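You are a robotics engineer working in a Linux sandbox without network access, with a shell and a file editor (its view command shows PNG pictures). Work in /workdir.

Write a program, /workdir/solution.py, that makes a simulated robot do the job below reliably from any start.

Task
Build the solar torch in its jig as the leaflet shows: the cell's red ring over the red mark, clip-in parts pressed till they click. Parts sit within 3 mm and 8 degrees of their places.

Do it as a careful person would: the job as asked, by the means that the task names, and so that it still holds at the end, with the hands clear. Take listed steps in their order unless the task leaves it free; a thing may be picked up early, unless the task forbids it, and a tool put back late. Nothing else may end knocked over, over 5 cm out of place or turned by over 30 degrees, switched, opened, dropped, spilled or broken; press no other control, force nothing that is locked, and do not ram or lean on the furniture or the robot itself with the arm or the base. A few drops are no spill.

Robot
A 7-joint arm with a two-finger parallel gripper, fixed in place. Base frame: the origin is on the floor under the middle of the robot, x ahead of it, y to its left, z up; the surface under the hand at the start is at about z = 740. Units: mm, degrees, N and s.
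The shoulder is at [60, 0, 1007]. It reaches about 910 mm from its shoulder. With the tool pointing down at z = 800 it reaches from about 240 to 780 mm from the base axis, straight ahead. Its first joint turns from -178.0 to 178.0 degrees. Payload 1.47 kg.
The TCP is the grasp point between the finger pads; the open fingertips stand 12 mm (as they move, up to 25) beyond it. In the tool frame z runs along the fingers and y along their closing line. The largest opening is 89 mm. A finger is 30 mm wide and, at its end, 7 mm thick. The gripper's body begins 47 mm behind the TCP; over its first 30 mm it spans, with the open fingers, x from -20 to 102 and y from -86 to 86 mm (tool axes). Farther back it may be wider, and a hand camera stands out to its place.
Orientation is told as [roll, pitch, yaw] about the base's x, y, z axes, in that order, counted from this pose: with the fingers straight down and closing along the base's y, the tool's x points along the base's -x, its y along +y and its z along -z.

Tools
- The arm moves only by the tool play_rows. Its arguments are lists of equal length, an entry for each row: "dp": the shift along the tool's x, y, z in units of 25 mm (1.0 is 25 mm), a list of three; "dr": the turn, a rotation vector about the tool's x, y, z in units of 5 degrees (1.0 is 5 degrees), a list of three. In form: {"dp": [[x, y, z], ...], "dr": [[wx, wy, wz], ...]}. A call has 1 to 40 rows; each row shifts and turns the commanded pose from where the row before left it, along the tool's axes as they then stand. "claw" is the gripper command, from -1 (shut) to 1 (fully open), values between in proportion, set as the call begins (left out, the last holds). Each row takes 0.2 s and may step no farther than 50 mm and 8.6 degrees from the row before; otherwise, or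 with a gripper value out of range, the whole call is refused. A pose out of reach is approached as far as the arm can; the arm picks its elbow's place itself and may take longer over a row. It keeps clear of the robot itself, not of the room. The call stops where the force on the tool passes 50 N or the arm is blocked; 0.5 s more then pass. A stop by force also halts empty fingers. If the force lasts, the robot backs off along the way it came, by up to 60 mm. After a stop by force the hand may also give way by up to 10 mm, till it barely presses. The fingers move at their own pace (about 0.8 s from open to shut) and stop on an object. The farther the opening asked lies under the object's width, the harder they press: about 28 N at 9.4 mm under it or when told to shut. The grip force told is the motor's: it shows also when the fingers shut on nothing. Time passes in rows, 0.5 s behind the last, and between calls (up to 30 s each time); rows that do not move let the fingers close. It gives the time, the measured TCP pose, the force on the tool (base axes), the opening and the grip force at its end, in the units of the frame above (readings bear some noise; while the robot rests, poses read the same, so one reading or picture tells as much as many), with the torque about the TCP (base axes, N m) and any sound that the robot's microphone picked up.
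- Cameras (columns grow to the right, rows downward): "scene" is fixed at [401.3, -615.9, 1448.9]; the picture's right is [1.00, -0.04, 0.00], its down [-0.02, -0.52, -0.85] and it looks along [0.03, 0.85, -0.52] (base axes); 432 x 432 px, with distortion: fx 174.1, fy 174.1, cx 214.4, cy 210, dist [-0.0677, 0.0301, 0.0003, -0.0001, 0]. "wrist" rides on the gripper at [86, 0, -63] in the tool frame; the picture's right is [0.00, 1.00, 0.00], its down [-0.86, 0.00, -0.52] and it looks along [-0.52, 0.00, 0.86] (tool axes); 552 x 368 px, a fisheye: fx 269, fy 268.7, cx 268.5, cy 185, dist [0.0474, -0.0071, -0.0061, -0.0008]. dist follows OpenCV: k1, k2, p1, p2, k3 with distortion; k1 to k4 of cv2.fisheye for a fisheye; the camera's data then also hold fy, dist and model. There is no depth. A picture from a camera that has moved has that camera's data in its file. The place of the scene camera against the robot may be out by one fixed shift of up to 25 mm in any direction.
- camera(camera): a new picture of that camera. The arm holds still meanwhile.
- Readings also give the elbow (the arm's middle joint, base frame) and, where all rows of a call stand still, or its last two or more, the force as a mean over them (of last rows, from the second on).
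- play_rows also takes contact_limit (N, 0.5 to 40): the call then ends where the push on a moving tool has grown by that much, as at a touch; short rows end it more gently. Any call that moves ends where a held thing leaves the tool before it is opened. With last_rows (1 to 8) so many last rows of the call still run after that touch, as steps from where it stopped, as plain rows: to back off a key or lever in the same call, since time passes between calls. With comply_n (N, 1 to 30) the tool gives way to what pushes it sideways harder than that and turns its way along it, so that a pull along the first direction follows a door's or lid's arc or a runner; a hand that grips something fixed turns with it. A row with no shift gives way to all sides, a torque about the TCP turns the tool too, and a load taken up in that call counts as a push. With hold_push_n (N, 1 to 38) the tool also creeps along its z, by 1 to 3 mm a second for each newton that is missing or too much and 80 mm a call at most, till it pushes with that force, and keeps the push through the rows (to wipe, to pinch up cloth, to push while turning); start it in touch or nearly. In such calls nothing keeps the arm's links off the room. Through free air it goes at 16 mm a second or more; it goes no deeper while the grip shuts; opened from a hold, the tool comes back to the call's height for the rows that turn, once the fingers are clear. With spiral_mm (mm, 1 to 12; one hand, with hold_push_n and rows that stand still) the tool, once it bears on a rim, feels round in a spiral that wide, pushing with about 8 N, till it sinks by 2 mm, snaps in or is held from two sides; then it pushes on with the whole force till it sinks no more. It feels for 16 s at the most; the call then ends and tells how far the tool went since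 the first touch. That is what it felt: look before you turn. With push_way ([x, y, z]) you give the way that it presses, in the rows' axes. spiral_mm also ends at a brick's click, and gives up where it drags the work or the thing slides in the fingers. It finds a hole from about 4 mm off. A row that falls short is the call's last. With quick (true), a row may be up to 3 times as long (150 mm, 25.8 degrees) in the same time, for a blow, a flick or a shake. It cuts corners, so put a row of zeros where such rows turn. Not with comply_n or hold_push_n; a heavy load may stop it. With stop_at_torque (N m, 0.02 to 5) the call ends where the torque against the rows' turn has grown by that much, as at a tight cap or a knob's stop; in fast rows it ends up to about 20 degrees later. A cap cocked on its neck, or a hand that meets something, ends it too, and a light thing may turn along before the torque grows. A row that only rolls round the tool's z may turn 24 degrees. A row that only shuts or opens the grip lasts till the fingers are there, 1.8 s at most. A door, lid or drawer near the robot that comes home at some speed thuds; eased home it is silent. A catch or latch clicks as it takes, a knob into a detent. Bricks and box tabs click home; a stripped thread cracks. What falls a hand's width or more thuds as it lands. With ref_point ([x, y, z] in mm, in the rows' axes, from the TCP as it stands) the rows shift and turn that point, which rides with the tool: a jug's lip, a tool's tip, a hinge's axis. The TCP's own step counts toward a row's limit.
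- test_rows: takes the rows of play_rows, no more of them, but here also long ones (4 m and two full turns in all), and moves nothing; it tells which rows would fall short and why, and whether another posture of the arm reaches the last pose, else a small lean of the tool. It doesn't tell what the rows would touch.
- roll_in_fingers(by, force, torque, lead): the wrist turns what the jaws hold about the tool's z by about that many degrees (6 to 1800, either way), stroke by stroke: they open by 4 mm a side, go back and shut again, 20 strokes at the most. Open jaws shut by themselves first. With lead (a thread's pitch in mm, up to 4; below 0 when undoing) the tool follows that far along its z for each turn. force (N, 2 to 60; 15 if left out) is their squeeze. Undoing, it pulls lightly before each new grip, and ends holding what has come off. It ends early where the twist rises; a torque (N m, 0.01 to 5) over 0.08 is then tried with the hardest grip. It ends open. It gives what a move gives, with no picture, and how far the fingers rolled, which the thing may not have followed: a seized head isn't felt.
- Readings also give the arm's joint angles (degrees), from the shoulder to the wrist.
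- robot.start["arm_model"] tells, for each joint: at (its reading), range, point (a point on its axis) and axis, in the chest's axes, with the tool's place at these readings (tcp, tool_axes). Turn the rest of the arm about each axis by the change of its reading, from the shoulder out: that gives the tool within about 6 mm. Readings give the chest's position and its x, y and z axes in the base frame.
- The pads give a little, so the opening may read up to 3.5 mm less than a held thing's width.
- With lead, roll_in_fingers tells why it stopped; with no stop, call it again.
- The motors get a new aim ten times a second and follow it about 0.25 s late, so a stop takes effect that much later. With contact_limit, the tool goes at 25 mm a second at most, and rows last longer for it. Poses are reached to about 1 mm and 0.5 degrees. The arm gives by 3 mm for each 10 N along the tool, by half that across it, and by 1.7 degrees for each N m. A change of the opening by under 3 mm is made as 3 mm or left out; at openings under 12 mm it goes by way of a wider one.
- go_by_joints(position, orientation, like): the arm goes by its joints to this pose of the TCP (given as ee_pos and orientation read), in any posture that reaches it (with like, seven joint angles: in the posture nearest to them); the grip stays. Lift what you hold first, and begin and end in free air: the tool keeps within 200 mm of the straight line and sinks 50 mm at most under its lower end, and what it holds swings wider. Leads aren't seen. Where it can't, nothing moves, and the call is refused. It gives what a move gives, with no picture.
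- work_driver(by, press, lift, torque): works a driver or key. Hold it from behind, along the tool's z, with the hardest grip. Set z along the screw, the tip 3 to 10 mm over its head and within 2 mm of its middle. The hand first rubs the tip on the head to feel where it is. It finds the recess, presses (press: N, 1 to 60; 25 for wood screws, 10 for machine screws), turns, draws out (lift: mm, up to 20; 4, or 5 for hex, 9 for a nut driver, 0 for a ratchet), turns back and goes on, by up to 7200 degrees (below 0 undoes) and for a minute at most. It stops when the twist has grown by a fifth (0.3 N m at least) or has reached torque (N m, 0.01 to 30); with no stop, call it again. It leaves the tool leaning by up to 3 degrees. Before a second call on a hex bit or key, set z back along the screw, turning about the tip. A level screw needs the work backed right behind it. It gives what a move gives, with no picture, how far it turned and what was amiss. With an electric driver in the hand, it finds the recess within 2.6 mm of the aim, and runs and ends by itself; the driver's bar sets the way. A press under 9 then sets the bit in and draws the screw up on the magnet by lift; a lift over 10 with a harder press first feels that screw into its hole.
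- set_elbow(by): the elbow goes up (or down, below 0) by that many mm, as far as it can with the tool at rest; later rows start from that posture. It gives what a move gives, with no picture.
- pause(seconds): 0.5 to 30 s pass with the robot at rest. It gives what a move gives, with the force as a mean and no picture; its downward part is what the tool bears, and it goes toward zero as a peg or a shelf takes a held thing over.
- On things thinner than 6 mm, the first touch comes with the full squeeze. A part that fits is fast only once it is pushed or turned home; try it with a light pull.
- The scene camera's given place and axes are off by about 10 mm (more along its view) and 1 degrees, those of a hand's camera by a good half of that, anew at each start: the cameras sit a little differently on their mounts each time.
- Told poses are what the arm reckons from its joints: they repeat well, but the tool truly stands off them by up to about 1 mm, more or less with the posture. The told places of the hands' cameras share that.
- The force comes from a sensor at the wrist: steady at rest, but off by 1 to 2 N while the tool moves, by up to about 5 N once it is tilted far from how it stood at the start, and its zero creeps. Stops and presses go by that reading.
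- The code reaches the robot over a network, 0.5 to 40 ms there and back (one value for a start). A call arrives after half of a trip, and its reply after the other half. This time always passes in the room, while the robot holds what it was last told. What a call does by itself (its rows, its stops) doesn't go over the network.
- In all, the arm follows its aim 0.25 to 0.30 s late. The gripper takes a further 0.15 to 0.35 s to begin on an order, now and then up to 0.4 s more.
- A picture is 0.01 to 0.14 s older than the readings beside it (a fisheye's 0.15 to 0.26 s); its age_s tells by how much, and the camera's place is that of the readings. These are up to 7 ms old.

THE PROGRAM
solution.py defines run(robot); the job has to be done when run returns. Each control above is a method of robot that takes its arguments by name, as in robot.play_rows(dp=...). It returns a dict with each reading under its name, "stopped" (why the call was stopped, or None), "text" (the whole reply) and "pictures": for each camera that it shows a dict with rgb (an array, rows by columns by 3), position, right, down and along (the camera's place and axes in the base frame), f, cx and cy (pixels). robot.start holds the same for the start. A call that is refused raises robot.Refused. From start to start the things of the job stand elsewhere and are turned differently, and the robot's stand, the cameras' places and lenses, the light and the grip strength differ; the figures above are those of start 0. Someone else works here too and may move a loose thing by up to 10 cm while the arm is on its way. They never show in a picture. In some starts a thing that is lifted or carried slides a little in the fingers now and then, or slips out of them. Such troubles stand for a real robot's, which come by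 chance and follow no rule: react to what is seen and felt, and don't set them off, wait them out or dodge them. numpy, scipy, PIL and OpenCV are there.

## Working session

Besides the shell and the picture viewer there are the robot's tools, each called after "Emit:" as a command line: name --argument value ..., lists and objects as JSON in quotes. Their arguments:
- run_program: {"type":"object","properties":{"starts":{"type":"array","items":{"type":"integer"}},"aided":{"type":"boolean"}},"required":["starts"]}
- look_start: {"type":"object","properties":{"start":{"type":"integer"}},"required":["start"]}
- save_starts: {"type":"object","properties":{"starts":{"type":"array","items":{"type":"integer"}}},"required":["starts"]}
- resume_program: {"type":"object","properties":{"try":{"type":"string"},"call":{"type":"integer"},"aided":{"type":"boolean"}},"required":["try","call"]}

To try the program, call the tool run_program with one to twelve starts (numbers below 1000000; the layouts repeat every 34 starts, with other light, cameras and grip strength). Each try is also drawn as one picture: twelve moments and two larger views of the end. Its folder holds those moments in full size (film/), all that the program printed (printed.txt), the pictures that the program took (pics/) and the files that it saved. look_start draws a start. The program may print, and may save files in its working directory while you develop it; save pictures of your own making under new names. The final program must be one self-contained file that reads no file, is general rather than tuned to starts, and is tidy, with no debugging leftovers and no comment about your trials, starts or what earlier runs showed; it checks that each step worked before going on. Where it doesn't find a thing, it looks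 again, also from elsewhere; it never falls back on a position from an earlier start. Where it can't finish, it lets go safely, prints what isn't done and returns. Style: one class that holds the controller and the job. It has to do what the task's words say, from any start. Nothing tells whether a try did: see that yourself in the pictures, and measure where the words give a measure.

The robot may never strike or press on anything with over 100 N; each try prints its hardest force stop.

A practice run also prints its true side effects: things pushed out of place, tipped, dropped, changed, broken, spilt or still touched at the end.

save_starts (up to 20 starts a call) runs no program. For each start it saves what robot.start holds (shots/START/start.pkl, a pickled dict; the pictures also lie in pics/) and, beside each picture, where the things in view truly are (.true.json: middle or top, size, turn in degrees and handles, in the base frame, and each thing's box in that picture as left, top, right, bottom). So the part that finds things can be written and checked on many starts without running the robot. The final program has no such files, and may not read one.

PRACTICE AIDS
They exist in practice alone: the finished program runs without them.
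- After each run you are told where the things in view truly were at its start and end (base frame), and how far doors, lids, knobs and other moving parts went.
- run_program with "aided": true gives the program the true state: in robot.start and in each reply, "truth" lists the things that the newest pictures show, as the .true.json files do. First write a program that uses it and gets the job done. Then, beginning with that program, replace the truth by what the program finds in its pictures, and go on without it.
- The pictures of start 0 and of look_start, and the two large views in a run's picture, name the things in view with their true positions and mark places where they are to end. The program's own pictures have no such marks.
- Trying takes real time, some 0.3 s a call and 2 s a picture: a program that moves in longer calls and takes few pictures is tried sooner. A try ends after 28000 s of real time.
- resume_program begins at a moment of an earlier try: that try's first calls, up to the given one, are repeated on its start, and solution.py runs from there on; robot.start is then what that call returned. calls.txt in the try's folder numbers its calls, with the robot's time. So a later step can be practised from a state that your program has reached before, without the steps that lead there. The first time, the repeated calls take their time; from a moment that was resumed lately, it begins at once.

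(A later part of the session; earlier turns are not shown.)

```bash
cd /workdir && cat src/c_parts.py src/d_ctrl.py
```

```text
# ---------------------------------------------------------------------------- the kit's parts

def both_sides(xs, ys, zs, look="any"):
    return [box(xs, (s * ys[0], s * ys[1]), zs, look) for s in (1, -1)]


def saddle(xs):
    cheek = [(19.1, 22.7), (19.1, 31), (21.9, 34.1), (30, 34.1), (30, 22.7)]
    return [box(xs, (-30, 30), (8, 22.7))] + [solid([(x, s * y, z) for x in xs for y, z in cheek]) for s in (1, -1)]


def end_stop(side, top):
    section = [(83.5, 8), (83.5, top - 3), (85.6, top), (92.9, top), (92.9, 8)]
    return solid([(side * x, y, z) for x, z in section for y in (-18, 18)])


def shell_wall(inset):
    """The line of the lower shell's wall, from one side of the head round the tail to the other."""
    side = [(-82.4 + inset, 19.8), (36, 19.8), (40, 22.8), (45, 24.8), (52, 26.1), (60, 26.7), (66, 26.8)]
    return [(x, y - inset, 0) for x, y in side[::-1]] + [(x, inset - y, 0) for x, y in side]


HEAD_PROFILE = [(33, 17.0), (36, 19.3), (40, 22.6), (45, 24.8), (52, 26.1), (60, 26.7), (68, 26.8), (76, 26.3),
                (83, 25.4)]

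JIG = shape([box((-107.5, 107.5), (-39.6, 39.6), (0, 8), None), *saddle((-74.9, -56.9)), *saddle((7, 25)),
             box((59.9, 79.9), (-16, 16), (8, 13.4)), end_stop(-1, 35.1), end_stop(1, 26.4),
             *(box((x - 3, x + 3), (y - 3, y + 3), (8, 9), None) for x in (-100, 100) for y in (-32, 32))],
            [patch((-107.5, 107.5), (-39.6, 39.6), 8, "light", spacing=2.5)])
JIG_PLATE = shape([], [patch((-107.5, 107.5), (-39.6, 39.6), 8, "light", spacing=4)])
HOLDER = shape([], [patch((-120, 120), (-45, 45), 14, "light", spacing=4)],
               [box((-120, 120), (-45, 45), (0, 14)), box((38.7, 46), (-0.5, 25.5), (14, 38)),
                box((60, 69.7), (1, 24), (14, 16.5)), box((67.5, 69.7), (1, 24), (14, 20.5)),
                box((-11, 1), (14, 26), (14, 21.5))])


LEAFLET = shape([], [], [solid([(x, y, z) for x in (-215, 215) for y, z in ((0, 0), (153, 265), (195, 0))])])


def rectangle(x, y):
    return [(-x, -y), (x, -y), (x, y), (-x, y)]


def disc(radius):
    return [(radius * np.cos(angle), radius * np.sin(angle)) for angle in np.radians(range(0, 360, 20))]


def half_shell(side, look):
    """The outside of a shell: side is -1 for the lower one and 1 for the upper one."""
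    section = [(19.7, 0), (19.3, 9), (17.5, 14.5), (13, 17)]
    body = solid([(x, s * y, side * z) for x in (-82.3, 36) for s in (1, -1) for y, z in section], look, False)
    return [body, turned(HEAD_PROFILE, look, (0, 180 * side), 16)]


SHELL_OUTLINE = [(x, y) for x, y, _ in shell_wall(0)] + [(83, -25), (83, 25)]
GREEN = shape([*both_sides((-83, 36), (18, 19.8), (-17, -0.3), None), box((-5.5, -3.5), (-5, 5), (-17, -0.7), None)],
              [line(shell_wall(0.9), "green", "ridge"), patch((-19.3, -6.2), (-7.1, 7.1), -15, "red", spacing=1.0),
               *(line([(x, -4, -0.2), (x, 4, -0.2)], "light", "ridge", spacing=0.7) for x in (-74, -4.3))],
              half_shell(-1, None))
YELLOW = shape(half_shell(1, "yellow"), [ring(15, 0, 17.51, 4, "dark"),
                                         *(patch((x - 2.5, x + 2.5), (-3, 3), 17.52, "red", spacing=0.8)
                                           for x in (-59.3, -14.3))])
CELL = shape([turned([(-32.3, 8.2), (-31.5, 9.1), (31.5, 9.1), (32.3, 8.2)], "any")])
BOARD = shape([box((-5.7, 5.7), (-5.7, 5.7), (1.6, 10.5), None)],
              [patch((-15.5, 15.5), (-13.6, 13.6), 1.6, "green", spacing=1.5), ring(0, 0, 14.6, 2.4, "light")],
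              [box((-15.5, 15.5), (-13.5, 13.5), (0, 1.6)), box((-6, 6), (-6, 6), (1.6, 14.6))])
BARE_BOARD = shape([box((-15.5, 15.5), (-13.6, 13.6), (0, 1.6), "any", False)])
PANEL = shape([], [patch((-32, 32), (-13, 13), 3, "dark")], [box((-32, 32), (-13, 13), (0, 3))])
LENS = shape([turned([(-1.5, 23), (1.5, 23)])])
BUTTON = shape([solid(turned([(0, 6.5), (9.3, 6.5), (10, 5.8)], sides=20).corners[:, ::-1], "orange", False)])
REFLECTOR = shape([turned([(-1.3, 22.8), (1.3, 22.8)]), turned([(-24.8, 8), (-18.6, 8)], creases=True),
                   turned([(-18.6, 7.9), (-14, 12.7), (-8, 16.7), (-1.3, 20)])], [hoop(1.32, 19.4, "any")])


def hold(origin, width, crosswise=False, avoid=()):
    """A place on a part for the pads: y is their closing line, and they must keep clear of some of its bodies."""
    return SimpleNamespace(frame=pose(origin, 90 * crosswise), width=width, avoid=list(avoid))


def squared(held, hold):
    """A part's frame in the tool once the pads have centred a hold and turned it flat to them."""
    between = held @ hold.frame
    ahead, across = unit(between[:3, 0] * [1, 0, 1]), [0, np.sign(between[1, 1]), 0]
    flat = np.column_stack([ahead, across, np.cross(ahead, across)])
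    return pose(between[:3, 3] * [1, 0, 1], rotation=flat) @ inverse(hold.frame)


def part(figure, seat, holds, hover, gate, squeeze=12.0, home=None, rest=pose(), likes=(pose(),), outline=None,
         colour=None, circles=None, in_hand=None, tops=(), clips=False, ledge=None):
    """What the job needs to know of a part.

    seat: its frame in the torch; home: its frame in the holder; rest: its frame when it lies on the bench;
    holds: where it can be gripped, the first being the way to set it in; likes: turns that leave it as it is;
    squeeze: how far under its width the fingers are told to go;
    outline, colour, circles: what it is searched by; in_hand: how it looks between the fingers;
    hover: a height over the seat at which it touches nothing; gate: it has gone in if it gets lower than this,
    or if the fingertips get down to the ledge of the torch;
    tops: x and z of points on it once it is home, with the hand's yaw to touch them; clips: it has to click.
    """
    return SimpleNamespace(**locals())


SPINS = [rolled(angle) for angle in range(0, 360, 15)]
BOWL = solid(REFLECTOR.bulk[2].corners * [1, 0.85, 0.85] + [3, 0, 0])
PARTS = {
    "green shell": part(
        GREEN, pose(), [hold((x, 0, z), 39.6) for z in (-12.5, -4.5) for x in (-24, -52, 8)], 18, 2.5,
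        rest=pose((0, 0, 22.5), pitch=-4.2), outline=SHELL_OUTLINE, colour="green"),
    "cell": part(
        CELL, shift(-39.7, 0, -6), [hold((0, 0, 0.5), 18), hold((0, 0, 0), 64.6, True)], 19, 8.0,
        home=pose((-75, -24, 18), 180), rest=shift(z=9), likes=SPINS, outline=rectangle(32, 9), colour="blue",
        tops=[(-39.7, 2.5, 180)], clips=True, ledge=3.4),
    "switch board": part(
        BOARD, shift(15.3, 0, -1.2), [hold((0, 0, 8.3), 12, way, BARE_BOARD.bulk) for way in (False, True)], 8, 2.2,
        home=shift(-5, 20, 22), outline=rectangle(15, 13), colour="board", in_hand=BARE_BOARD),
    "reflector": part(
        REFLECTOR, shift(69.8), [hold((0, 0, -1), 45.6), hold((-21.7, 0, -1), 16, False, [REFLECTOR.bulk[0], BOWL])],
        14, 1.0, rest=pose((0, 0, 20), pitch=-32), likes=SPINS, outline=disc(20),
        circles=[(0, 22.8, 2), (1.3, 19.4, 1), (-24.8, 8, 1)], tops=[(43.5, 8, 90)], ledge=0),
    "lens": part(
        LENS, shift(76.3), [hold((12.4, 0, -1), 46)], 14, 1.0, home=shift(104, 14, 26), rest=pose((0, 0, 1.5), pitch=90),
        likes=[spin @ pose(yaw=yaw) for yaw in (0, 180) for spin in SPINS], outline=disc(23),
        circles=[(-1.5, 23, 1), (1.5, 23, 1)], tops=[(87.7, 22.2, 180), (43.5, 8, 90)], ledge=0),
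    "yellow shell": part(
        YELLOW, pose(), [hold((x, 0, 5.5), 39.6) for x in (-10, -38, -62)], 14, 6.0, outline=SHELL_OUTLINE,
        colour="yellow", tops=[(-37, 17.4, 180)], clips=True),
    "solar panel": part(
        PANEL, shift(-36.8, 0, 17.4), [hold((0, 0, 2.2), 26), hold((0, 0, 2.2), 64, True)], 8, 4.0, squeeze=4,
        home=shift(-75, 22, 22), outline=rectangle(32, 13), colour="blue", tops=[(-37, 20.3, 180)], clips=True),
    "push button": part(
        BUTTON, shift(15, 0, 17.1), [hold((0, 0, z), 13) for z in (6, 8, 9.7)], 10, 5.0, squeeze=4,
        likes=[pose(yaw=yaw) for yaw in range(0, 360, 15)], outline=disc(6.5), colour="orange",
        tops=[(15, 27.1, 180)], clips=True),
}
OVERLAP = 2.5                 # how far the fingertips reach beyond a hold
FIGURES = {"jig": JIG, "holder": HOLDER, "leaflet": LEAFLET, **{name: spec.figure for name, spec in PARTS.items()}}
LOOSE = ("push button", "reflector", "yellow shell")
SWINGING = ("green shell", "reflector", "yellow shell")       # these are held away from their middle of mass
SPINNING = ("cell", "reflector", "lens")                      # these are alike all round their x
ROUND = ("reflector", "lens", "push button")
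SURE = {"green shell": 0.55, "cell": 0.55, "switch board": 0.55, "reflector": 0.52, "lens": 0.3, "yellow shell": 0.5,
        "solar panel": 0.55, "push button": 0.55}        # the share of a part's edges that has to be found
SEARCH = [(0, 0), (1, 0), (-1, 0), (0, 1), (0, -1), (2, 0), (-2, 0), (3, 0), (-3, 0)]


class Trouble(Exception):
    """A step that can't be finished."""


class Miss(Trouble):
    """Something went wrong that may be put right by trying again."""


class TorchBuilder:
    """Moves the arm, finds the parts and puts the torch together."""

    def __init__(self, robot):
        self.robot = robot
        self.mount = CAMERA.copy()
        self.table = 740.0
        self.opening = OPEN
        self.zero = np.zeros(3)
        self.snaps = 0
        self.where, self.leads = {}, {}
        self.taken, self.astray, self.done, self.failed = set(), set(), [], []
        self.holding = None
        self.read(robot.start)
        self.aim = self.tool.copy()

    # ------------------------------------------------------------------------------- the arm

    def note(self, *words):
        pass

    def read(self, reply):
        self.reply = reply
        attitude = Rotation.from_euler("xyz", reply["orientation"], degrees=True).as_matrix()
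        self.tool = pose(reply["ee_pos"], rotation=attitude @ DOWN)
        self.gap = reply["finger_gap"]
        self.snaps += any(sound in str(reply.get("heard")) for sound in ("snap", "click"))
        self.force = np.array(reply.get("mean force", reply["force"]), float)
        return reply

    def rows(self, path):
        steps = [inverse(a) @ b for a, b in zip([self.aim] + path, path)]
        return {"dp": [(step[:3, 3] / 25).tolist() for step in steps],
                "dr": [(turn_vector(step[:3, :3]) / 5).tolist() for step in steps]}

    def play(self, path, rest=0, **options):
        """Takes the tool through a list of poses, a row each, and then rests for some rows."""
        path = list(path)
        path += [path[-1] if path else self.aim] * rest
        for first in range(0, len(path), 40):
            chunk = path[first:first + 40]
            reply = self.read(self.robot.play_rows(**self.rows(chunk), **options))
            if reply["stopped"] or "out of reach" in reply["text"]:
                self.aim = self.tool.copy()
                return False
            self.aim = chunk[-1].copy()
        return True

    def path_to(self, goal, step=40.0, start=None):
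        """Rows along a straight line; the hand turns the way round that its last joint allows."""
        start, goal = self.aim if start is None else within_reach(start), within_reach(goal)
        (yaw, lean), (goal_yaw, goal_lean) = yaw_and_lean(start), yaw_and_lean(goal)
        way = goal[:3, 3] - start[:3, 3]
        swing = wrap(goal_yaw - yaw)
        if abs(swing) > 25:
            bearing = wrap(azimuth(goal[:3, 3]) - azimuth(start[:3, 3]))
            swing += 360 * round((bearing - wrist_angle(goal) + wrist_angle(start) - swing) / 360)
        angle = abs(swing) + np.linalg.norm(goal_lean - lean)
        count = int(max(1, np.ceil(np.linalg.norm(way) / step), np.ceil(angle / 8)))
        shares = np.arange(1, count + 1) / count
        return [pose(start[:3, 3] + way * s,
                     rotation=turn(lean + (goal_lean - lean) * s) @ turn([0, 0, yaw + swing * s]) @ DOWN)
                for s in shares]

    def run_through(self, path):
        """Moves through free air and comes to rest."""
        if not self.play(path, 3):
            raise Miss(str(self.reply["stopped"] or "a pose is out of reach"))
        self.aim = self.tool.copy()

    def move(self, goal, step=40.0):
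        self.run_through(self.path_to(goal, step))

    def passes(self, path):
        """Whether the hand keeps clear of the leaflet at these poses."""
        if "leaflet" not in self.where:
            return True
        leaflet = gather([(LEAFLET.bulk, self.where["leaflet"])])
        hand_bodies = gather([(gripper(self.opening), pose())])
        return all(distance(leaflet, hand_bodies, step) > 8 for step in path)

    def travel(self, goal, step=40.0):
        """Goes to a pose at a height that clears everything on the bench."""
        for level in self.table + CLEAR_HEIGHT + np.array([0, 40, 80, 120, 160]):
            start, end = (shift(z=max(0, level - frame[2, 3])) @ frame for frame in (self.aim, goal))
            path = self.path_to(end, step, start)
            if self.passes(path[:-1]):
                break
        self.run_through(self.path_to(start, 20) + path + self.path_to(goal, 20, end))

    def align(self, goal, tolerance=0.3, tries=5):
        """Corrects the tool's pose till it reads as asked; a small detour frees the sticking joints."""
        goal = within_reach(goal)
        for count in range(tries):
            miss = inverse(goal) @ self.tool
            errors = *miss[:2, 3], miss[2, 3] / 2, *turn_vector(miss[:3, :3])
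            if np.abs(errors).max() < tolerance * (1 + 0.15 * count):
                break
            detour = goal @ pose((1.2, 1.2, -2.0), 0.8)
            self.run_through(self.path_to(detour) + [detour, goal])

    def feel(self, goal, limit=3.0, step=1.0):
        """Goes slowly to a pose; tells whether something was met on the way."""
        met = not self.play(self.path_to(goal, step), 2, contact_limit=limit)
        if met:
            self.play([], 3)
        else:
            self.aim = self.tool.copy()
        return met

    def touch(self, goal):
        """Comes down with shut fingers onto what is expected at a pose; tells how much higher it was met."""
        goal = easier(goal)
        self.set_gap(0)
        self.travel(shift(z=20) @ goal)
        self.align(shift(z=20) @ goal, 0.5, 3)
        self.zero = self.force.copy()
        self.feel(shift(z=-4) @ goal)
        return self.tool[2, 3] - goal[2, 3]

    def press(self, limit):
        """Presses straight down, harder and harder, till something snaps; then takes the load off.

        Returns how far the tool has sunk.
        """
        start, spot, snaps = self.aim, self.tool[:3, 3], self.snaps
        for force in np.arange(6, limit + 1, 5):
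            done = self.snaps > snaps
            step = (spot - self.tool[:3, 3]) * [1, 1, 0] - (force - self.load()) * (SAG * UP + DRIFT * outward(spot))
            if not self.play(self.path_to(shift(*step) @ self.aim, 1.5), 2) or done:
                break
        height = self.tool[2, 3] + 0.03 * self.load()
        self.move(shift(z=height + 0.5 - spot[2]) @ start, 2)
        return spot[2] - height

    def load(self):
        """The force with which the tool presses along its fingers."""
        return float((self.zero - self.force) @ self.tool[:3, 2])

    def swing_to(self, goal):
        """Goes by the joints to an upright pose, in the posture with the elbow up."""
        like = [azimuth(goal[:3, 3]), 0, 0, 100, 0, 80, wrist_angle(goal)]
        self.read(self.robot.go_by_joints(position=goal[:3, 3].tolist(), like=like,
                                          orientation=[0.0, 0.0, yaw_and_lean(goal)[0]]))
        self.aim = self.tool.copy()

    def mind_elbow(self):
        """Brings the elbow back up, high over the jig, if it has wandered to one side."""
        if abs(self.reply["joint angles"][2]) > 30:
            goal = self.jig @ hand((0, -20, 200), -90)
            self.travel(goal)
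            self.swing_to(goal)

    def set_gap(self, gap):
        if gap != self.opening:
            self.opening = gap
            self.play([], 1, claw=float(np.clip(2 * gap / OPEN - 1, -1, 1)))

    # ---------------------------------------------------------------------------- the camera

    def look(self):
        """A picture of the wrist camera; the arm has to be at rest."""
        picture = self.robot.camera(camera="wrist")["pictures"]["wrist"]
        return self.wrist_view(picture, self.tool[:3, 3], self.gap)

    def wrist_view(self, picture, position, gap):
        view = self.plain_view(picture)
        view.tool = pose(position, rotation=view.pose[:3, :3] @ CAMERA[:3, :3].T)
        view.pose = view.tool @ self.mount
        view.gap = gap
        view.hand = fingers(gap, 1.5)
        view.lit[np.linalg.norm(np.dstack(np.meshgrid(*map(np.arange, view.lit.shape[::-1]))) - view.centre,
                                axis=2) > 1.05 * view.focal[0]] = 0
        view.clear = view.lit.copy()
        for body in fingers(gap, 5.0).solids:
            outline = cv2.convexHull(pixels(view, apply(view.tool, body.corners)).astype(np.int32))
            cv2.fillConvexPoly(view.clear, outline, 0.0)
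        return view

    @staticmethod
    def plain_view(picture):
        rgb = np.asarray(picture["rgb"], np.float32)
        axes = np.array([picture["right"], picture["down"], picture["along"]], float).T
        lit = np.zeros(rgb.shape[:2], np.float32)
        lit[5:-5, 5:-5] = 1
        return SimpleNamespace(rgb=rgb, lit=lit, clear=lit, cues={}, dist=picture.get("dist", (0, 0, 0, 0)),
                               pose=pose(picture["position"], rotation=Rotation.from_matrix(axes).as_matrix()),
                               focal=np.array([picture["f"], picture.get("fy", picture["f"])]),
                               centre=np.array([picture["cx"], picture["cy"]]),
                               fisheye=picture.get("model") == "fisheye")

    def fit(self, views, targets, reaches=(6, 4, 2.5, 2), others=(), calibrate=False):
        """Moves figures till their edges match the pictures.

        A target has a figure, a frame and a slack: how far it may shift along and turn about a gauge's axes.
        A held target's frame counts from the tool. With calibrate, the camera's mount is fitted too.
        Each target gets its new frame and a score: the share of its edges that were found.
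        """
        slack = np.concatenate([t.slack for t in targets] + [np.array([8, 8, 8, 1.5, 1.5, 1.5]) * calibrate])
        free = np.flatnonzero(slack)
        starts, mount = [t.frame for t in targets], self.mount

        def frames(state):
            moves = [pose(part[:3], rotation=turn(part[3:])) for part in state.reshape(-1, 6)]
            return [t.gauge @ m @ inverse(t.gauge) @ start for t, m, start in zip(targets, moves, starts)], mount @ moves[-1]

        def misses(state, traces):
            placed, camera = frames(state)
            out = []
            for k, view, trace in traces:
                relative = inverse(camera if targets[k].held else view.tool @ camera) @ placed[k]
                out.append(((project(view, apply(relative, trace[:, :3])) - trace[:, 3:5]) * trace[:, 5:7]).sum(1))
            return np.concatenate(out)

        state = np.zeros(len(slack))
        for reach in reaches:
            placed, camera = frames(state)
            traces = []
            for view in views:
                view.pose = view.tool @ camera
                for k, target in enumerate(targets):
                    frame = view.tool @ placed[k] if target.held else placed[k]
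                    traces.append((k, view, trace_edges(target.figure, frame, view, reach,
                                                        [*others, (view.hand, view.tool)])))
            weight = np.concatenate([trace[:, 7] for _, _, trace in traces])
            for scale in (reach / 2, reach / 3, reach / 4):
                miss = misses(state, traces)
                slope = np.column_stack([(misses(state + 0.01 * np.eye(len(state))[i], traces) - miss) / 0.01
                                         for i in free])
                trust = 0.25 * weight / (1 + (miss / scale) ** 2) ** 2
                prior = 1 / slack[free] ** 2
                state[free] -= np.linalg.solve(slope.T @ (slope * trust[:, None]) + np.diag(prior),
                                               slope.T @ (trust * miss) + prior * state[free])
        placed, self.mount = frames(state)
        matched = weight * (np.abs(misses(state, traces)) < 0.9)
        owner = np.concatenate([np.full(len(trace), k) for k, _, trace in traces])
        points = np.vstack([trace[:, :3] for _, _, trace in traces])
        for view in views:
            view.pose = view.tool @ self.mount
        for k, target in enumerate(targets):
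            target.frame = placed[k]
            target.points, target.matched = points[owner == k], matched[owner == k]
            target.score = target.matched.sum() / max(20, len(target.matched))
        return targets[0]

    @staticmethod
    def target(figure, frame, slack, gauge=None, held=False):
        gauge = pose(frame[:3, 3]) if gauge is None else gauge
        return SimpleNamespace(figure=figure, frame=frame, slack=np.array(slack, float), gauge=gauge, held=held)
```

```bash
cd /workdir && cat src/e_survey.py
```

```text
    # ------------------------------------------------------------------------------ the survey

    def things(self, *left_out):
        return [(FIGURES[name], frame) for name, frame in self.where.items() if name not in left_out]

    def plan(self, views, images, centre, height, extent, step=2.0):
        """A map from above, merged from an image for each of several views."""
        frame = centre @ shift(z=self.table + height - centre[2, 3])
        ranges = (-extent[0], extent[0]), (-extent[1], extent[1])
        maps = [plan_view(view, image, frame, *ranges, step) for view, image in zip(views, images)]
        return sum(part * seen for part, seen in maps) / (sum(seen for _, seen in maps) + 1e-3)

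    def match(self, views, images, outline, centre, height, extent, angles, count=1):
        """The best places for an outline round a centre: the score and the frame on the bench of each."""
        matches = best_matches(self.plan(views, images, centre, height, extent), outline, angles, count, 2.0)
        return [(score, centre @ pose((2.0 * column - extent[0], 2.0 * row - extent[1], self.table - centre[2, 3]), angle))
                for score, column, row, angle in matches]

    def camera_over(self, point, height, yaw, pitch=0.0, ahead=0.0):
        """The tool's pose with the camera this high over the bench and a point this far ahead of it."""
        goal = hand((0, 0, 0), yaw, pitch)
        eye = np.array([*point[:2], self.table + height]) - ahead * turn([0, 0, yaw])[:, 0]
        goal[:3, 3] = eye - goal[:3, :3] @ CAMERA[:3, 3]
        return goal

    def bench_bearing(self):
        """The direction in which the bench lies, from the pictures of the start."""
        pictures = self.robot.start["pictures"]
        views = [self.plain_view(pictures["scene"]), self.wrist_view(pictures["wrist"], self.tool[:3, 3], self.gap)]
        bench = self.plan(views, [cover(view, "bench") for view in views], pose(), 0, (700, 700), 10.0)
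        xs, ys = np.meshgrid(np.arange(-700, 700, 10.0), np.arange(-700, 700, 10.0))
        weight = bench * (np.abs(np.hypot(xs, ys) - 550) < 150)
        return float(np.degrees(np.arctan2((weight * ys).sum(), (weight * xs).sum())))

    def spot_jig(self, views, centre):
        (score, frame), = self.match(views, [cover(view, "grey") for view in views], rectangle(107, 39), centre, 8,
                                     (300, 400), range(0, 180, 3))
        if score < 0.7:
            return None
        plate = self.fit(views[-1:], [self.target(JIG_PLATE, frame, (10, 10, 8, 0, 0, 5))], (8, 5, 3))
        fits = [self.fit(views[-1:], [self.target(JIG, plate.frame @ pose(yaw=yaw), (3, 3, 3, 0, 0, 1))], (2, 2))
                for yaw in (0, 180)]
        best = max(fits, key=lambda fit: fit.score)
        return best.frame if plate.score > 0.4 and best.score > 0.3 else None

    def find_jig(self):
        """Sweeps the bench from above till the jig shows."""
        bearing = self.bench_bearing()
        for count, offset in enumerate((0, 18, -18, 36, -36, 54, -54)):
            centre = pose(yaw=bearing + offset) @ shift(x=600)
            goal = self.camera_over(centre[:3, 3], 320, bearing + offset + 180, 18, -20)
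            if count == 0:
                self.swing_to(hand(goal[:3, 3], bearing + 180))
            self.move(goal)
            found = self.spot_jig([self.look()], centre)
            if found is not None and np.linalg.norm(found[:2, 3] - centre[:2, 3]) < 220:
                self.jig = found @ shift(z=self.table - found[2, 3])
                return
        raise Trouble("the jig was not found")

    def calibrate(self):
        """Looks at the jig from all round, fits the camera's mount and the jig's place, and returns the pictures."""
        middle, views = self.jig[:3, 3], []
        first = heading(self.jig)
        if wrap(first - azimuth(middle)) < 0:
            first += 180
        for yaw, pitch, height, ahead in ((-45, 0, 190, 60), (0, 28, 200, 0), (0, 0, 150, 85), (90, 0, 150, 55),
                                          (90, 28, 200, 0), (180, 0, 150, 85), (180, 28, 200, 0), (225, 0, 190, 60)):
            self.move(self.camera_over(middle, height, first + yaw, pitch, ahead))
            views.append(self.look())
        plate = self.target(JIG_PLATE, self.jig, (20, 20, 0, 0, 0, 5))
        self.fit(views, [plate], (30, 22, 14, 8, 4), calibrate=True)
        jig = self.fit(views, [self.target(JIG, plate.frame, (5, 5, 3, 0, 0, 2))], (4, 3, 2, 2), calibrate=True)
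        if jig.score < 0.35:
            raise Trouble("the camera could not be set up on the jig")
        self.jig, self.table, self.torch = jig.frame, jig.frame[2, 3], jig.frame @ shift(-0.8, 0, 40)
        return views

    def feel_height(self):
        """Touches the jig's plate with the fingertips and corrects the heights that the camera gave."""
        error = self.touch(self.jig @ hand((-25, 0, 8 + tip_depth(0)), 180))
        if abs(error) > 3:
            self.survey()
            raise Miss("something lies on the jig")
        lift = shift(z=error)
        self.mount, self.jig, self.table = inverse(lift) @ self.mount, lift @ self.jig, self.table + error
        self.where, self.torch = {name: lift @ frame for name, frame in self.where.items()}, lift @ self.torch
        self.note("height", round(error, 2))

    def overview(self):
        """Three pictures from above that cover the kit."""
        spots = [apply(self.jig, (x, 0, 0)) for x in (-190, 0, 190)]
        if np.linalg.norm(spots[0] - self.tool[:3, 3]) > np.linalg.norm(spots[2] - self.tool[:3, 3]):
            spots.reverse()
        self.set_gap(OPEN)
        views = []
        for spot in spots:
            self.travel(self.camera_over(spot, 300, heading(self.jig) - 90, 18, 105))
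            views.append(self.look())
        return views

    def survey(self, closer=()):
        """Finds the holder, the leaflet and the parts that are still loose, and maps what else is on the bench."""
        views = self.overview()
        self.where["jig"] = self.jig
        self.spot_holder(views)
        edge = self.where["holder"] @ shift(y=120)
        (_, frame), = self.match(views, [cover(view, "other") for view in views], rectangle(210, 12),
                                 pose(edge[:3, 3], heading(self.jig)), 0, (340, 66), range(-9, 10))
        self.where["leaflet"] = frame @ shift(y=-14)
        for name in ("yellow shell", "green shell", "push button", "reflector"):
            if name not in self.done:
                self.where.pop(name, None)
        for name in ("yellow shell", "green shell", "push button", "reflector"):
            if name not in self.done:
                seen = views + list(closer) * (name in ROUND)
                self.leads[name] = [fit.frame for fit in self.spot(name, seen, self.jig @ shift(y=50), (340, 240))]
                if self.leads[name]:
                    self.where[name] = self.leads[name][0]
        self.map_bench(views)
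        return views

    def spot_holder(self, views):
        (score, frame), = self.match(views, [cover(view, "grey") for view in views], rectangle(120, 45),
                                     self.jig @ shift(y=160), 14, (280, 160), range(-24, 25, 3))
        holder = self.fit(views, [self.target(HOLDER, frame, (8, 8, 0, 0, 0, 4))], (8, 5, 3, 2))
        if score < 0.6 or holder.score < 0.3:
            raise Trouble("the parts holder was not found")
        self.where["holder"] = holder.frame
        for name, spec in PARTS.items():
            if spec.home is not None and name not in self.taken:
                self.where[name] = holder.frame @ spec.home

    def map_bench(self, views):
        """Notes where the bench is bare, and where things stand that are no part of the job."""
        xs, ys = np.meshgrid(np.arange(-400, 400, 4.0), np.arange(-260, 260, 4.0))
        self.cells = apply(self.jig, np.dstack([xs, ys, 0 * xs]))
        maps = [[plan_view(view, image, self.jig, (-400, 400), (-260, 260), 4.0)[0]
                 for image in (cover(view, "bench") * view.clear, unknown(view, self.things()))] for view in views]
        self.bare = cv2.medianBlur((np.max([bench for bench, _ in maps], 0) > 0.5).astype(np.uint8), 3)
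        strange = (1 - self.bare) * (np.max([new for _, new in maps], 0) > 0.5)
        for figure, frame in self.things():
            local = apply(inverse(frame), self.cells)
            for body in figure.bulk:
                low, high = body.corners.min(0)[:2] - 14, body.corners.max(0)[:2] + 14
                strange[((local[..., :2] > low) & (local[..., :2] < high)).all(2)] = 0
        strange = cv2.morphologyEx(strange, cv2.MORPH_OPEN, np.ones((4, 4))) * (ys > -120)
        outline = self.cells[(strange - cv2.erode(strange, np.ones((3, 3)))) > 0]
        self.clutter = np.vstack([outline + UP * height for height in (5, 20, 38)])

    # --------------------------------------------------------------------------- finding a part

    def evidence(self, name, views):
        """For each picture, an image of what speaks for a part: its colour, or else edges that nothing explains."""
        colour = PARTS[name].colour
        if colour is None:
            return [unexplained(view, self.things(name)) for view in views]
        alike = [(FIGURES[other], frame) for other, frame in self.where.items() if other != name
                 and (other == "leaflet" or other in PARTS and PARTS[other].colour == colour and other not in self.done)]
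        return [cover(view, colour) * unknown(view, alike) for view in views]

    def spot(self, name, views, centre, extent):
        """The fits of a part at the places where it may lie in these pictures, the likeliest first."""
        spec, fields = PARTS[name], self.evidence(name, views)
        images = fields if spec.colour else [np.linalg.norm(field, axis=2) for field in fields]
        angles = [0] if name in ROUND else range(0, 180, 4)
        blobs = [(score * self.belonging(name, frame), frame)
                 for score, frame in self.match(views, images, spec.outline, centre, 14, extent, angles, 24)]
        fits = []
        for score, frame in sorted(blobs, key=lambda blob: -blob[0])[:5]:
            near = best_views(views, frame[:3, 3] + 14 * UP)
            if score >= 0.05 and len(near) > (name in self.astray):
                close = [views[k] for k in near]
                fit = self.best_fit(name, close, self.guesses(name, close, [fields[k] for k in near], frame))
                fit.rank = score ** 0.25 * fit.score * self.belonging(name, fit.frame)
                fits.append(fit)
        return sorted((fit for fit in fits if fit.rank > 0.1), key=lambda fit: -fit.rank)

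    def guesses(self, name, views, fields, blob):
        """Rough frames of a part that shows as a blob on the map of the bench."""
        spec, astray = PARTS[name], name in self.astray
        corners = np.vstack([body.corners for body in spec.figure.bulk])
        if spec.colour is None:
            return search_circles(views, fields, spec.circles, scatter(corners, blob[:3, 3], 50 if astray else 18, 50, 0))
        flips = (0,) if name in ROUND else (0, 180)
        frames = [blob @ pose((x, 0, self.support(blob[:3, 3])), yaw) @ spec.rest for yaw in flips for x in (-7, 0, 7)]
        if astray:
            start = scatter(corners, blob[:3, 3], 60, 60 if len(spec.likes) > 1 else 15, 35)
            frames += [frame @ rolled(roll) @ pose(yaw=yaw)
                       for frame in search_filled(views, fields, self.insides(name), start) if frame[2, 2] > -0.3
                       for yaw in flips for roll in ((0, -15, 15) if "shell" in name else (0,))]
        return frames

    @staticmethod
    def insides(name):
        return inner_points(PARTS[name].figure.bulk[:1 + ("shell" in name)])

    def best_fit(self, name, views, guesses):
        """The best fit from several rough places, shaken a little so that it settles on the right edges."""
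        best = max((self.refine(name, views, guess) for guess in guesses), key=lambda fit: fit.score)
        if name == "reflector" or name in self.astray:
            for nudge in (shift(1.5), shift(-1.5), shift(z=2), shift(z=-2), pose(yaw=5), pose(yaw=-5), pose(pitch=5),
                          pose(pitch=-5), rolled(8), rolled(-8), pose()):
                best = max(best, self.refine(name, views, best.frame @ nudge), key=lambda fit: fit.score)
        return best

    def belonging(self, name, frame):
        """From 0 to 1: how likely a thing at this place is the part and not a like one of a neighbouring kit."""
        x, y, _ = apply(inverse(self.jig), frame[:3, 3])
        return np.interp(abs(x), (262, 290, 360), (1, 0.3, 0) if name in ROUND else (1, 0.8, 0.5)) * (-230 < y < 260)

    def support(self, point):
        """The height over the bench of the plate that lies under a point."""
        for name, (x, y, top) in (("jig", (107, 39, 8)), ("holder", (120, 45, 14))):
            if (np.abs(apply(inverse(self.where[name]), point)[:2]) < (x, y)).all():
                return top
        return 0

    def refine(self, name, views, frame, free=True):
        """Fits a part to the pictures from a rough place; one that has gone astray may lie in any way."""
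        spec, free = PARTS[name], free and name in self.astray and len(views) > 1
        screens = [(FIGURES[other], self.where[other]) for other in ("jig", "holder", "green shell", "yellow shell")
                   if other in self.where and other not in self.done and not ("shell" in name and "shell" in other)]
        if name == "reflector":
            target = self.target(REFLECTOR, frame, (3, 3, 3, 0, 8, 8), frame)
        elif free:
            target = self.target(spec.figure, frame, (4, 4, 4, 8 * (name not in SPINNING), 6, 4), frame)
        else:
            rise = 3 * (name in ROUND and len(views) > 1)
            target = self.target(spec.figure, frame, (5, 5, rise, 0, 0, 4 * (name not in ROUND)))
        fit = self.fit(views, [target], (7, 4, 2.5, 2)[name == "reflector":], screens)
        if name in SPINNING:
            fit.frame = along_axis(fit.frame[:3, 3], fit.frame[:3, 0])
        highest = 65 if name in self.astray else 25
        fit.score *= np.interp(lowest(spec.figure.bulk, fit.frame) - self.table, (-10, -4, highest, highest + 15), (0, 1, 1, 0))
        if name == "reflector":
            behind = fit.points[:, 0] < -5
            fit.score *= min(1, (fit.matched[behind].sum() + 2) / (behind.sum() + 4) / 0.45)
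        if name in self.astray and spec.colour:
            colours = [cover(view, spec.colour) for view in views]
            fit.score = np.sqrt(fit.score * filled(views, colours, apply(fit.frame, self.insides(name))))
        return fit

    def settled(self, name, views, fit):
        """The final frame of a fit: level where the part seems to lie flat, and turned the right way round."""
        frame, rest = fit.frame, PARTS[name].rest
        if name in self.astray and name != "reflector":
            lying = frame @ inverse(rest)
            level = pose((*lying[:2, 3], self.table + self.support(lying[:3, 3])), heading(lying)) @ rest
            if lying[2, 2] > np.cos(np.radians(9)) and abs(level[2, 3] - frame[2, 3]) < 2:
                flat = self.refine(name, views, level, free=False)
                frame = flat.frame if flat.score > 0.93 * fit.score else frame
        if name == "cell":
            ahead, behind = (sum(sample(cue(view, "red"), pixels(view, apply(frame, hoop(x, 5, None).points))).sum()
                                 for view in views) for x in (23, -23))
            return frame if ahead > behind else frame @ pose(yaw=180)
        if name in ("switch board", "solar panel") and frame[:3, 0] @ self.torch[:3, 0] < 0:
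            return frame @ pose(yaw=180)
        return frame

    def view_of(self, point, yaw, ahead):
        """A picture from the upright hand with a point this far ahead of the camera."""
        for height in (183, 220, 260, 300):
            goal = self.camera_over(point, height, yaw, 0, ahead)
            if abs(wrist_angle(goal)) > 160:
                goal = self.camera_over(point, height, yaw + 180, 0, ahead)
            if self.passes([goal]):
                break
        self.travel(goal)
        return self.look()

    def close_views(self, name, frame):
        if name == "reflector" or name in self.astray:
            yaws = heading(self.jig) - 90 + np.array([-115, 0, 115]) * np.copysign(1, wrist_angle(self.tool))
            return [self.view_of(apply(frame, (-8 * (name == "reflector"), 0, 0)), yaw, 80) for yaw in yaws]
        if name == "push button":
            yaws = heading(self.jig) - 90 + np.array([-90, 90]) * np.copysign(1, wrist_angle(self.tool))
            return [self.view_of(frame[:3, 3], yaw, 60) for yaw in yaws]
        ahead = {"lens": 90, "green shell": 70, "yellow shell": 70}.get(name, 40)
        return [self.view_of(frame[:3, 3], heading(frame) + self.side(name), ahead)]

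    @staticmethod
    def side(name):
        """The hand's yaw against a part: the camera stands over the torch's head, but over its body for the lens."""
        return 0 if name == "lens" else 180

    def find(self, name):
        """A part's exact frame. It looks where the part was last seen, then round about, then over the whole bench."""
        spec, leads, surveys = PARTS[name], [self.where[name]] if name in self.where else [], 0
        self.set_gap(OPEN)
        self.mind_elbow()
        for _ in range(12):
            if not leads:
                surveys += 1
                if surveys > 2:
                    break
                self.astray.add(name)
                views = self.survey()
                leads = [fit.frame for fit in self.spot(name, views, self.jig @ shift(y=50), (340, 240))[:3]]
                leads.append(self.torch @ spec.seat)
            lead = leads.pop(0)
            views, guesses = self.close_views(name, lead), [lead]
            if name in self.astray:
                nests = [shift(z=z) @ self.torch @ spec.seat for z in (0, 4, 8)]
                nests += [self.where["holder"] @ spec.home] if spec.home is not None else []
                guesses += [nest for nest in nests if np.linalg.norm((nest - lead)[:2, 3]) < 60]
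            best = self.best_fit(name, views, guesses)
            if best.score < SURE[name] + 0.2 * (len(views) > 2):
                nearby = self.spot(name, views, pose(lead[:3, 3]), (150, 150))
                best = max([best] + nearby[:1], key=lambda fit: fit.score)
            moved = inverse(lead) @ best.frame
            self.note("looked", name, round(best.score, 2), sh(inverse(self.jig) @ best.frame))
            if np.linalg.norm((best.frame - lead)[:2, 3]) > 25 or (len(views) == 1 and abs(heading(moved)) > 25):
                if best.score > 0.7 * SURE[name]:
                    leads.insert(0, best.frame)
            elif best.score >= SURE[name]:
                self.where[name] = self.settled(name, views, best)
                return self.where[name]
        raise Trouble(f"the {name} was not found")
```

```bash
cd /workdir && cat src/f_handle.py
```

```text
    # ------------------------------------------------------------------------ choosing a grip

    def surroundings(self, left_out, extra):
        """All that the hand must not touch."""
        bench = [box((-450, 450), (-300, 300), (-20, 0))], self.jig
        return gather([bench, *((figure.bulk, frame) for figure, frame in self.things(*left_out)), *extra], self.clutter)

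    def choose(self, grips, world, best=None):
        """The grip with the most merit: room round the hand, as far as it is of use, less its cost."""
        hands, worlds = {}, {}
        for grip in sorted(grips, key=lambda grip: grip.cost):
            needed = (-np.inf if best is None else best.merit) + grip.cost / 20
            if needed >= ENOUGH_ROOM:
                break
            width, grip.room = grip.hold.width, ENOUGH_ROOM
            if width not in worlds:
                worlds[width] = world([(grip.hold.avoid, grip.part)])
            for gap in (grip.opening, width):
                if gap not in hands:
                    hands[gap] = gather([(gripper(gap), pose())])
                if grip.room > needed:
                    grip.room = min(grip.room, distance(worlds[width], hands[gap], grip.tool))
            if grip.room > needed and self.reachable(grip.tool):
                best, grip.merit = grip, grip.room - grip.cost / 20
        return best

    def reachable(self, goal):
        """Whether the arm can lean the hand into a pose."""
        if lean_of(goal) < 12:
            return True
        above = self.backed(goal)
        path = self.path_to(above, 60) + self.path_to(goal, 60, above)
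        path = path[::-1][::len(path) // 40 + 1][::-1]
        reply = self.robot.test_rows(**self.rows(path))
        return "would fall short" not in reply

    def backed(self, goal):
        """A pose drawn back along the fingers to the height for travel."""
        return goal @ shift(z=min(-20, (self.table + CLEAR_HEIGHT - goal[2, 3]) / goal[2, 2]))

    def grip(self, cost, tool, part, hold, spare, direct=False, deeper=0.0):
        """A pose of the tool at a hold on a part's frame, with the spare opening on the way there.

        A direct grip can set the part in the torch. The fingers may feel their way deeper by so much.
        """
        cost += lean_of(tool) / 30 + (12 - spare) / 3 + abs(wrist_angle(tool)) / 400 + max(0, abs(wrist_angle(tool)) - 150) / 4
        cost += 15 * sum(np.linalg.norm((tool - old)[:3, 3]) < 4 and abs(tool[:3, 1] @ old[:3, 1]) > 0.98 for old in self.failed)
        return SimpleNamespace(cost=cost, tool=tool, part=part, hold=hold, opening=hold.width + spare, direct=direct,
                               deeper=deeper)

    def direct_grips(self, name, frame):
        """The grips square to a part that can set it in the torch."""
        spec, grips = PARTS[name], []
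        hold, astray = spec.holds[0], name in self.astray
        slides = (0, -10, 10) if "shell" in name else (0, -6, 6) if astray and name in ("cell", "solar panel") else (0,)
        rises = (0, 8) if name == "green shell" else (2.9,) if astray and name == "solar panel" else (0,)
        for like, side, slide, rise, spare in product(spec.likes, (0, 180), slides, rises, (12, 7)):
            part = frame @ like
            square = part @ hold.frame @ hand((slide, 0, rise + tip_depth(hold.width) - OVERLAP), self.side(name) + side)
            if lean_of(square) < LEAN and not (name == "reflector" and overreach(square)):
                tool = within_reach(square)
                askew = abs(np.degrees(tool[:3, 1] @ square[:3, 2])) * (name not in SPINNING)
                cost = side / 180 + abs(slide) / 5 + rise + askew + 3 * abs(tool[2, 1])
                grips.append(self.grip(cost, tool, part, hold, spare, True, rise * (name == "solar panel")))
        return grips

    def other_grips(self, name, frame):
        """Slanted and off-centre grips at any hold. The part then has to be laid down and taken again."""
        spec, grips = PARTS[name], []
        for like, (number, hold), slant in product(spec.likes, enumerate(spec.holds), range(-75, 90, 15)):
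            square = frame @ like @ hold.frame @ hand((0, 0, 0), 0, slant)
            if lean_of(square) > LEAN + 1:
                continue
            unturned = max(0, lean_of(spec.rest @ inverse(frame @ like) @ square) - LEAN)
            rise = 2.9 * (name == "solar panel")
            for side, offset, spare in product((0, 180), (0, -6, 6, -11, 11), (12, 6)):
                tool = square @ pose(yaw=side) @ shift(offset, 0, OVERLAP - rise - tip_depth(hold.width))
                if not overreach(tool):
                    cost = 20 + number + unturned / 5 + abs(offset) / 10 + 3 * abs(tool[2, 1])
                    grips.append(self.grip(cost, tool, frame @ like, hold, spare, deeper=rise))
        return grips

    def plan_grip(self, name, frame, *left_out):
        """The best grip for a part, were some other things out of the way."""
        world = partial(self.surroundings, (name, *left_out))
        best = self.choose(self.direct_grips(name, frame), world)
        if name != "lens" and (best is None or best.merit < ENOUGH_ROOM - 1):
            best = self.choose(self.other_grips(name, frame), world, best)
        if best is None:
            raise Trouble(f"the hand can't get at the {name}")
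        return best

    # ------------------------------------------------------------------------ holding a part

    def pick(self, name, grip):
        """Takes a part and lifts it."""
        self.note("grip", name, round(grip.room, 1), round(grip.cost, 1), grip.direct, grip.hold.width, grip.opening, sh(inverse(grip.part) @ grip.tool), round(lean_of(grip.tool)))
        if grip.room < -3:
            raise Trouble(f"the fingers have no room at the {name}")
        self.set_gap(grip.opening)
        self.travel(self.backed(grip.tool))
        self.move(grip.tool @ shift(z=-45), 15)
        frame = self.where[name]
        last = self.refine(name, [self.look()], frame)
        self.note("last look", sh(inverse(frame) @ last.frame), round(last.score, 2))
        if last.score < 0.5 * SURE[name] or np.linalg.norm(last.frame[:3, 3] - frame[:3, 3]) > 4:
            raise Miss(f"the {name} is no longer where it was")
        if not self.close_on(grip, PARTS[name].squeeze):
            self.failed.append(grip.tool)
            self.astray.add(name)
            raise Miss(f"the fingers did not get hold of the {name}")
        self.holding = SimpleNamespace(name=name, width=grip.hold.width, direct=grip.direct,
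                                       frame=squared(inverse(self.tool) @ grip.part, grip.hold))
        self.taken.add(name)
        self.astray.discard(name)
        del self.where[name]
        self.move(shift(z=25) @ self.tool, 5)
        self.check_grip()

    def close_on(self, grip, squeeze):
        """Feels the open fingers down round a part and shuts them; tells whether they hold it."""
        width, self.zero = grip.hold.width, self.force.copy()
        if self.feel(grip.tool @ shift(z=-6), step=3):
            return False
        self.align(grip.tool @ shift(z=-6))
        if self.feel(grip.tool @ shift(z=1.5 * grip.deeper), step=1.5):
            if (inverse(grip.tool) @ self.tool)[2, 3] < -1.5:
                return False
            self.move(self.tool @ shift(z=tip_depth(grip.opening) - tip_depth(width)))
        self.set_gap(width - squeeze)
        self.play([], 2)
        if not self.grips(width):
            self.set_gap(grip.opening)
        return self.grips(width)

    def grips(self, width):
        return -3.5 < self.gap - width < 2.5 and self.reply["finger_force"] > 5

    def check_grip(self):
        if not self.grips(self.holding.width):
            raise Miss(f"the {self.holding.name} has left the fingers")

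    def check_held(self):
        """Looks at the held part, and follows it if it has slid down or swung between the fingers."""
        self.check_grip()
        held, view = self.holding, self.look()
        spec, swings = PARTS[held.name], held.name in SWINGING
        if held.width < 15:
            view.rgb = 24 * np.sqrt(view.rgb)       # a small part lies in the shadow of the fingers
        pivot, slack, fits = shift(z=tip_depth(self.gap) - 4), (1, 0.5, 2.5, 0.3, 4 if swings else 0.3, 0.3), []
        for drop, swing in product((0, 3, 6), (0, -7, 7, -14, 14, -21, 21) if swings else (0,)):
            start = pivot @ pose((0, 0, drop), pitch=swing) @ inverse(pivot) @ held.frame
            fit = self.fit([view], [self.target(spec.in_hand or spec.figure, start, slack, pivot, True)])
            slide = inverse(pivot) @ fit.frame @ inverse(held.frame) @ pivot
            fit.drop, fit.swing = slide[2, 3], abs(turn_vector(slide[:3, :3])[1])
            fits.append(fit)
        best = max(fits, key=lambda fit: fit.score - 0.02 * abs(fit.drop) - 0.006 * fit.swing)
        self.note("held", held.name, round(best.drop, 1), round(best.swing, 1), round(best.score, 2))
        if best.score < 0.2:
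            raise Miss(f"the {held.name} does not sit right in the fingers")
        if best.drop > 2 or best.swing > 3.5:
            held.frame = best.frame
        if held.name == "reflector" and abs(elevation(held.frame[:3, 0])) > 8:
            raise Miss("the reflector has swung in the fingers")

    def release(self, room=9.0):
        """Opens the fingers a little and draws them back."""
        self.set_gap(self.holding.width + room)
        self.holding = None
        self.move(self.tool @ shift(z=-35), 5)

    def free_spot(self):
        """The place on the bare bench, in front of the jig, with the most room round it."""
        bare = self.bare.copy()
        for figure, frame in self.things():
            for body in figure.bulk:
                corners = (apply(inverse(self.jig) @ frame, body.corners)[:, :2] + [400, 260]) / 4
                cv2.fillConvexPoly(bare, cv2.convexHull(corners.astype(np.int32)), 0)
        room = 4 * cv2.distanceTransform(bare, cv2.DIST_L2, 5)
        away = np.linalg.norm(self.cells - apply(self.jig, (0, -105, 0)), axis=2)
        return self.cells.reshape(-1, 3)[np.argmax(np.minimum(room, 65) - 0.1 * away)]

    def set_aside(self):
        """Lays what the hand holds on the bare bench, as near to the way it rests as the hand can lean.

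        The lens goes back into its slot in the holder.
        """
        held, spot = self.holding, self.free_spot()
        spec, hold_at, options = PARTS[held.name], hold((0, 0, 0), held.width), []
        for yaw in heading(self.jig) + np.array([0, 180, 45, 135, 225, 315]):
            tool = pose(yaw=yaw) @ spec.rest @ inverse(held.frame)
            tool = pose(spot, rotation=turn(-unit(yaw_and_lean(tool)[1]) * max(0, lean_of(tool) - LEAN))) @ tool
            bottom = min(lowest(spec.figure.bulk, tool @ held.frame), lowest(fingers(held.width).solids, tool))
            options.append(self.grip(len(options) // 2, shift(z=self.table + 3 - bottom) @ tool, pose(), hold_at, 9))
        goal = (self.choose(options, partial(self.surroundings, ())) or options[0]).tool
        if held.name == "lens":
            goal = within_reach(shift(z=3) @ self.where["holder"] @ spec.home @ inverse(held.frame))
        self.travel(shift(z=30) @ goal, 25)
        self.check_grip()
        self.align(shift(z=30) @ goal, 0.5, 3)
        self.zero = self.force.copy()
        self.feel(shift(z=2) @ goal, 2, 3) or self.feel(shift(z=-9) @ goal, 1.5, 0.7)
        self.where[held.name] = self.tool @ held.frame
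        if held.name in ("cell", "switch board", "solar panel") or (self.where[held.name] @ inverse(spec.rest))[2, 2] < 0.99:
            self.astray.add(held.name)
        self.release()

    def take(self, name):
        """Finds a part and picks it up, after putting aside a loose part that leaves the fingers no room."""
        grip = self.plan_grip(name, self.find(name))
        for other in LOOSE:
            if grip.merit < 1 and other != name and other in self.where and other not in self.done:
                if self.plan_grip(name, self.where[name], other).merit > grip.merit + 0.7:
                    self.put_away(other)
                    grip = self.plan_grip(name, self.find(name))
        self.pick(name, grip)

    def put_away(self, name):
        self.pick(name, self.plan_grip(name, self.find(name)))
        self.set_aside()

    def fetch(self, name):
        """Takes a part in a grip that can set it in the torch."""
        for _ in range(4):
            self.take(name)
            if self.holding.direct:
                return
            self.set_aside()
        raise Trouble(f"the {name} could not be turned for the torch")
```

```bash
cd /workdir && cat src/g_job.py src/z_run.py
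```

```text
    # ---------------------------------------------------------------------------- the assembly

    def clear_jig(self):
        """Puts aside the small parts that lie on the jig or close by it."""
        room = gather([([box((-112, 112), (-50, 50), (0, 60))], self.jig)])
        for name in ("reflector", "push button"):
            if name in self.where and distance(room, gather([(FIGURES[name].bulk, pose())]), self.where[name]) < 8:
                self.put_away(name)
        self.feel_height()

    def measure_torch(self, shell):
        """Looks where the torch stands, as it has a little play in the jig, and returns the picture."""
        self.set_gap(OPEN)
        view = self.view_of(apply(self.torch, (20, 0, 0)), heading(self.torch) + 180, 65)
        inside = [(PARTS[name].figure, self.torch @ PARTS[name].seat) for name in self.done
                  if list(PARTS).index(name) > list(PARTS).index(shell)]
        fit = self.fit([view], [self.target(PARTS[shell].figure, self.torch, (1.5, 1.5, 0, 0, 0, 0.7))], (4, 2.5, 2), inside)
        self.note("torch", sh(inverse(self.jig) @ fit.frame), round(fit.score, 2))
        if fit.score > 0.4:
            self.torch = fit.frame
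        return view

    def insert(self, name):
        """Lowers the held part into its seat, feeling round where it stands on something."""
        spec, held = PARTS[name], self.holding
        seat = self.torch @ spec.seat
        self.travel(shift(z=spec.hover + 22) @ seat @ inverse(held.frame), 25)
        for dx, dy in SEARCH:
            self.check_held()
            goal = seat @ shift(dx, dy) @ inverse(held.frame)
            self.zero = self.force.copy()
            if self.feel(shift(z=spec.hover) @ goal, step=3):
                raise Miss(f"the {name} met something over its seat")
            self.align(shift(z=spec.hover) @ goal)
            self.zero = self.force.copy()
            self.feel(shift(z=-2.5) @ goal)
            self.check_grip()
            height = (self.tool @ held.frame)[2, 3] - seat[2, 3]
            tips = apply(self.tool, [(x, 0, tip_depth(self.gap)) for x in (-15, 15)])[:, 2].min() - self.torch[2, 3]
            self.note("lowered", dx, dy, sh(inverse(seat) @ self.tool @ held.frame), round(tips, 1), self.reply.get("heard"))
            if height < spec.gate or (spec.ledge is not None and tips < spec.ledge + 1.4):
                self.move(self.tool @ shift(z=-0.4))
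                self.where[name] = seat
                return
            self.move(shift(z=spec.hover + 5 - height) @ self.tool, 3)
        raise Miss(f"the {name} does not go into its seat")

    def lies_in_seat(self, name, frame, height):
        """Whether a part's frame is that of its seat, or stands straight over it by no more than a height."""
        off = inverse(self.torch @ PARTS[name].seat) @ frame
        skew = min(np.linalg.norm(turn_vector((off @ like)[:3, :3])) for like in PARTS[name].likes)
        return np.linalg.norm(off[:2, 3]) < 2.5 and off[2, 3] < height and skew < (10 if name == "push button" else 6)

    def stands_home(self, name):
        """Touches a part from above, presses a clip-in part till it clicks, and tells whether it is down."""
        spec, down = PARTS[name], True
        for x, top, yaw in spec.tops:
            height = first = self.touch(self.torch @ hand((x, 0, top + tip_depth(0)), yaw))
            if spec.clips and height < 9:
                height -= self.press(36)
            self.note("top", name, round(first, 1), round(height, 1), self.snaps)
            self.move(shift(z=14) @ self.tool, 5)
            down &= abs(height) < 1.7
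        return down and (self.snaps > 0 or not spec.clips)

    def looks_home(self, name):
        """Whether a picture shows the part in its seat."""
        view = self.measure_torch("yellow shell" if "yellow shell" in self.done + [name] else "green shell")
        seat = self.torch @ PARTS[name].seat
        fit = self.fit([view], [self.target(PARTS[name].figure, seat, (2, 2, 1, 1, 2, 2))], (4, 2.5, 2))
        self.note("seated", name, sh(inverse(seat) @ fit.frame), round(fit.score, 2))
        return bool(PARTS[name].tops) or (fit.score > 0.3 and self.lies_in_seat(name, fit.frame, 2))

    def install(self, name):
        """Sets a part in the torch, unless it has come to lie there already, and checks that it is home."""
        if not (name in self.astray and self.lies_in_seat(name, self.find(name), 7)):
            self.fetch(name)
            self.insert(name)
            self.release()
        if not (self.stands_home(name) and self.looks_home(name)):
            self.astray.add(name)
            raise Miss(f"the {name} is not home")
        self.done.append(name)
        self.where.update({other: self.torch @ PARTS[other].seat for other in self.done})

    # --------------------------------------------------------------------------------- the job

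    def free_hand(self):
        """Lays down what the hand still holds and draws it back from the bench."""
        held = self.holding
        if held is not None and not self.grips(held.width):
            below = apply(self.tool @ held.frame, (0, 0, 0))
            self.where[held.name] = pose((*below[:2], self.table), heading(self.tool @ held.frame)) @ PARTS[held.name].rest
            self.astray.add(held.name)
            self.holding = None
        if self.tool[2, 3] < self.table + CLEAR_HEIGHT - 20:
            self.move(self.backed(self.tool), 10)
        if self.holding is not None:
            self.set_aside()

    def attempt(self, step, *arguments):
        """Does a step; after a mishap it frees the hand and begins the step anew."""
        for _ in range(6):
            try:
                self.free_hand()
                return step(*arguments)
            except Miss as mishap:
                print(f"Trying again: {mishap}.")
        raise Trouble("a step failed again and again")

    def build(self):
        try:
            self.attempt(self.find_jig)
            self.attempt(self.survey, self.attempt(self.calibrate))
            self.attempt(self.clear_jig)
            for name in PARTS:
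                self.snaps = 0
                self.attempt(self.install, name)
            print("The torch is built.")
        except (Trouble, self.robot.Refused) as trouble:
            print(f"Stopped: {trouble}. Not fitted: {', '.join(name for name in PARTS if name not in self.done)}.")
        try:
            self.attempt(self.set_gap, OPEN)
            self.move(shift(z=50) @ self.tool)
        except (Trouble, self.robot.Refused) as trouble:
            print(f"The hand could not be drawn clear: {trouble}.")


def run(robot):
    TorchBuilder(robot).build()
```

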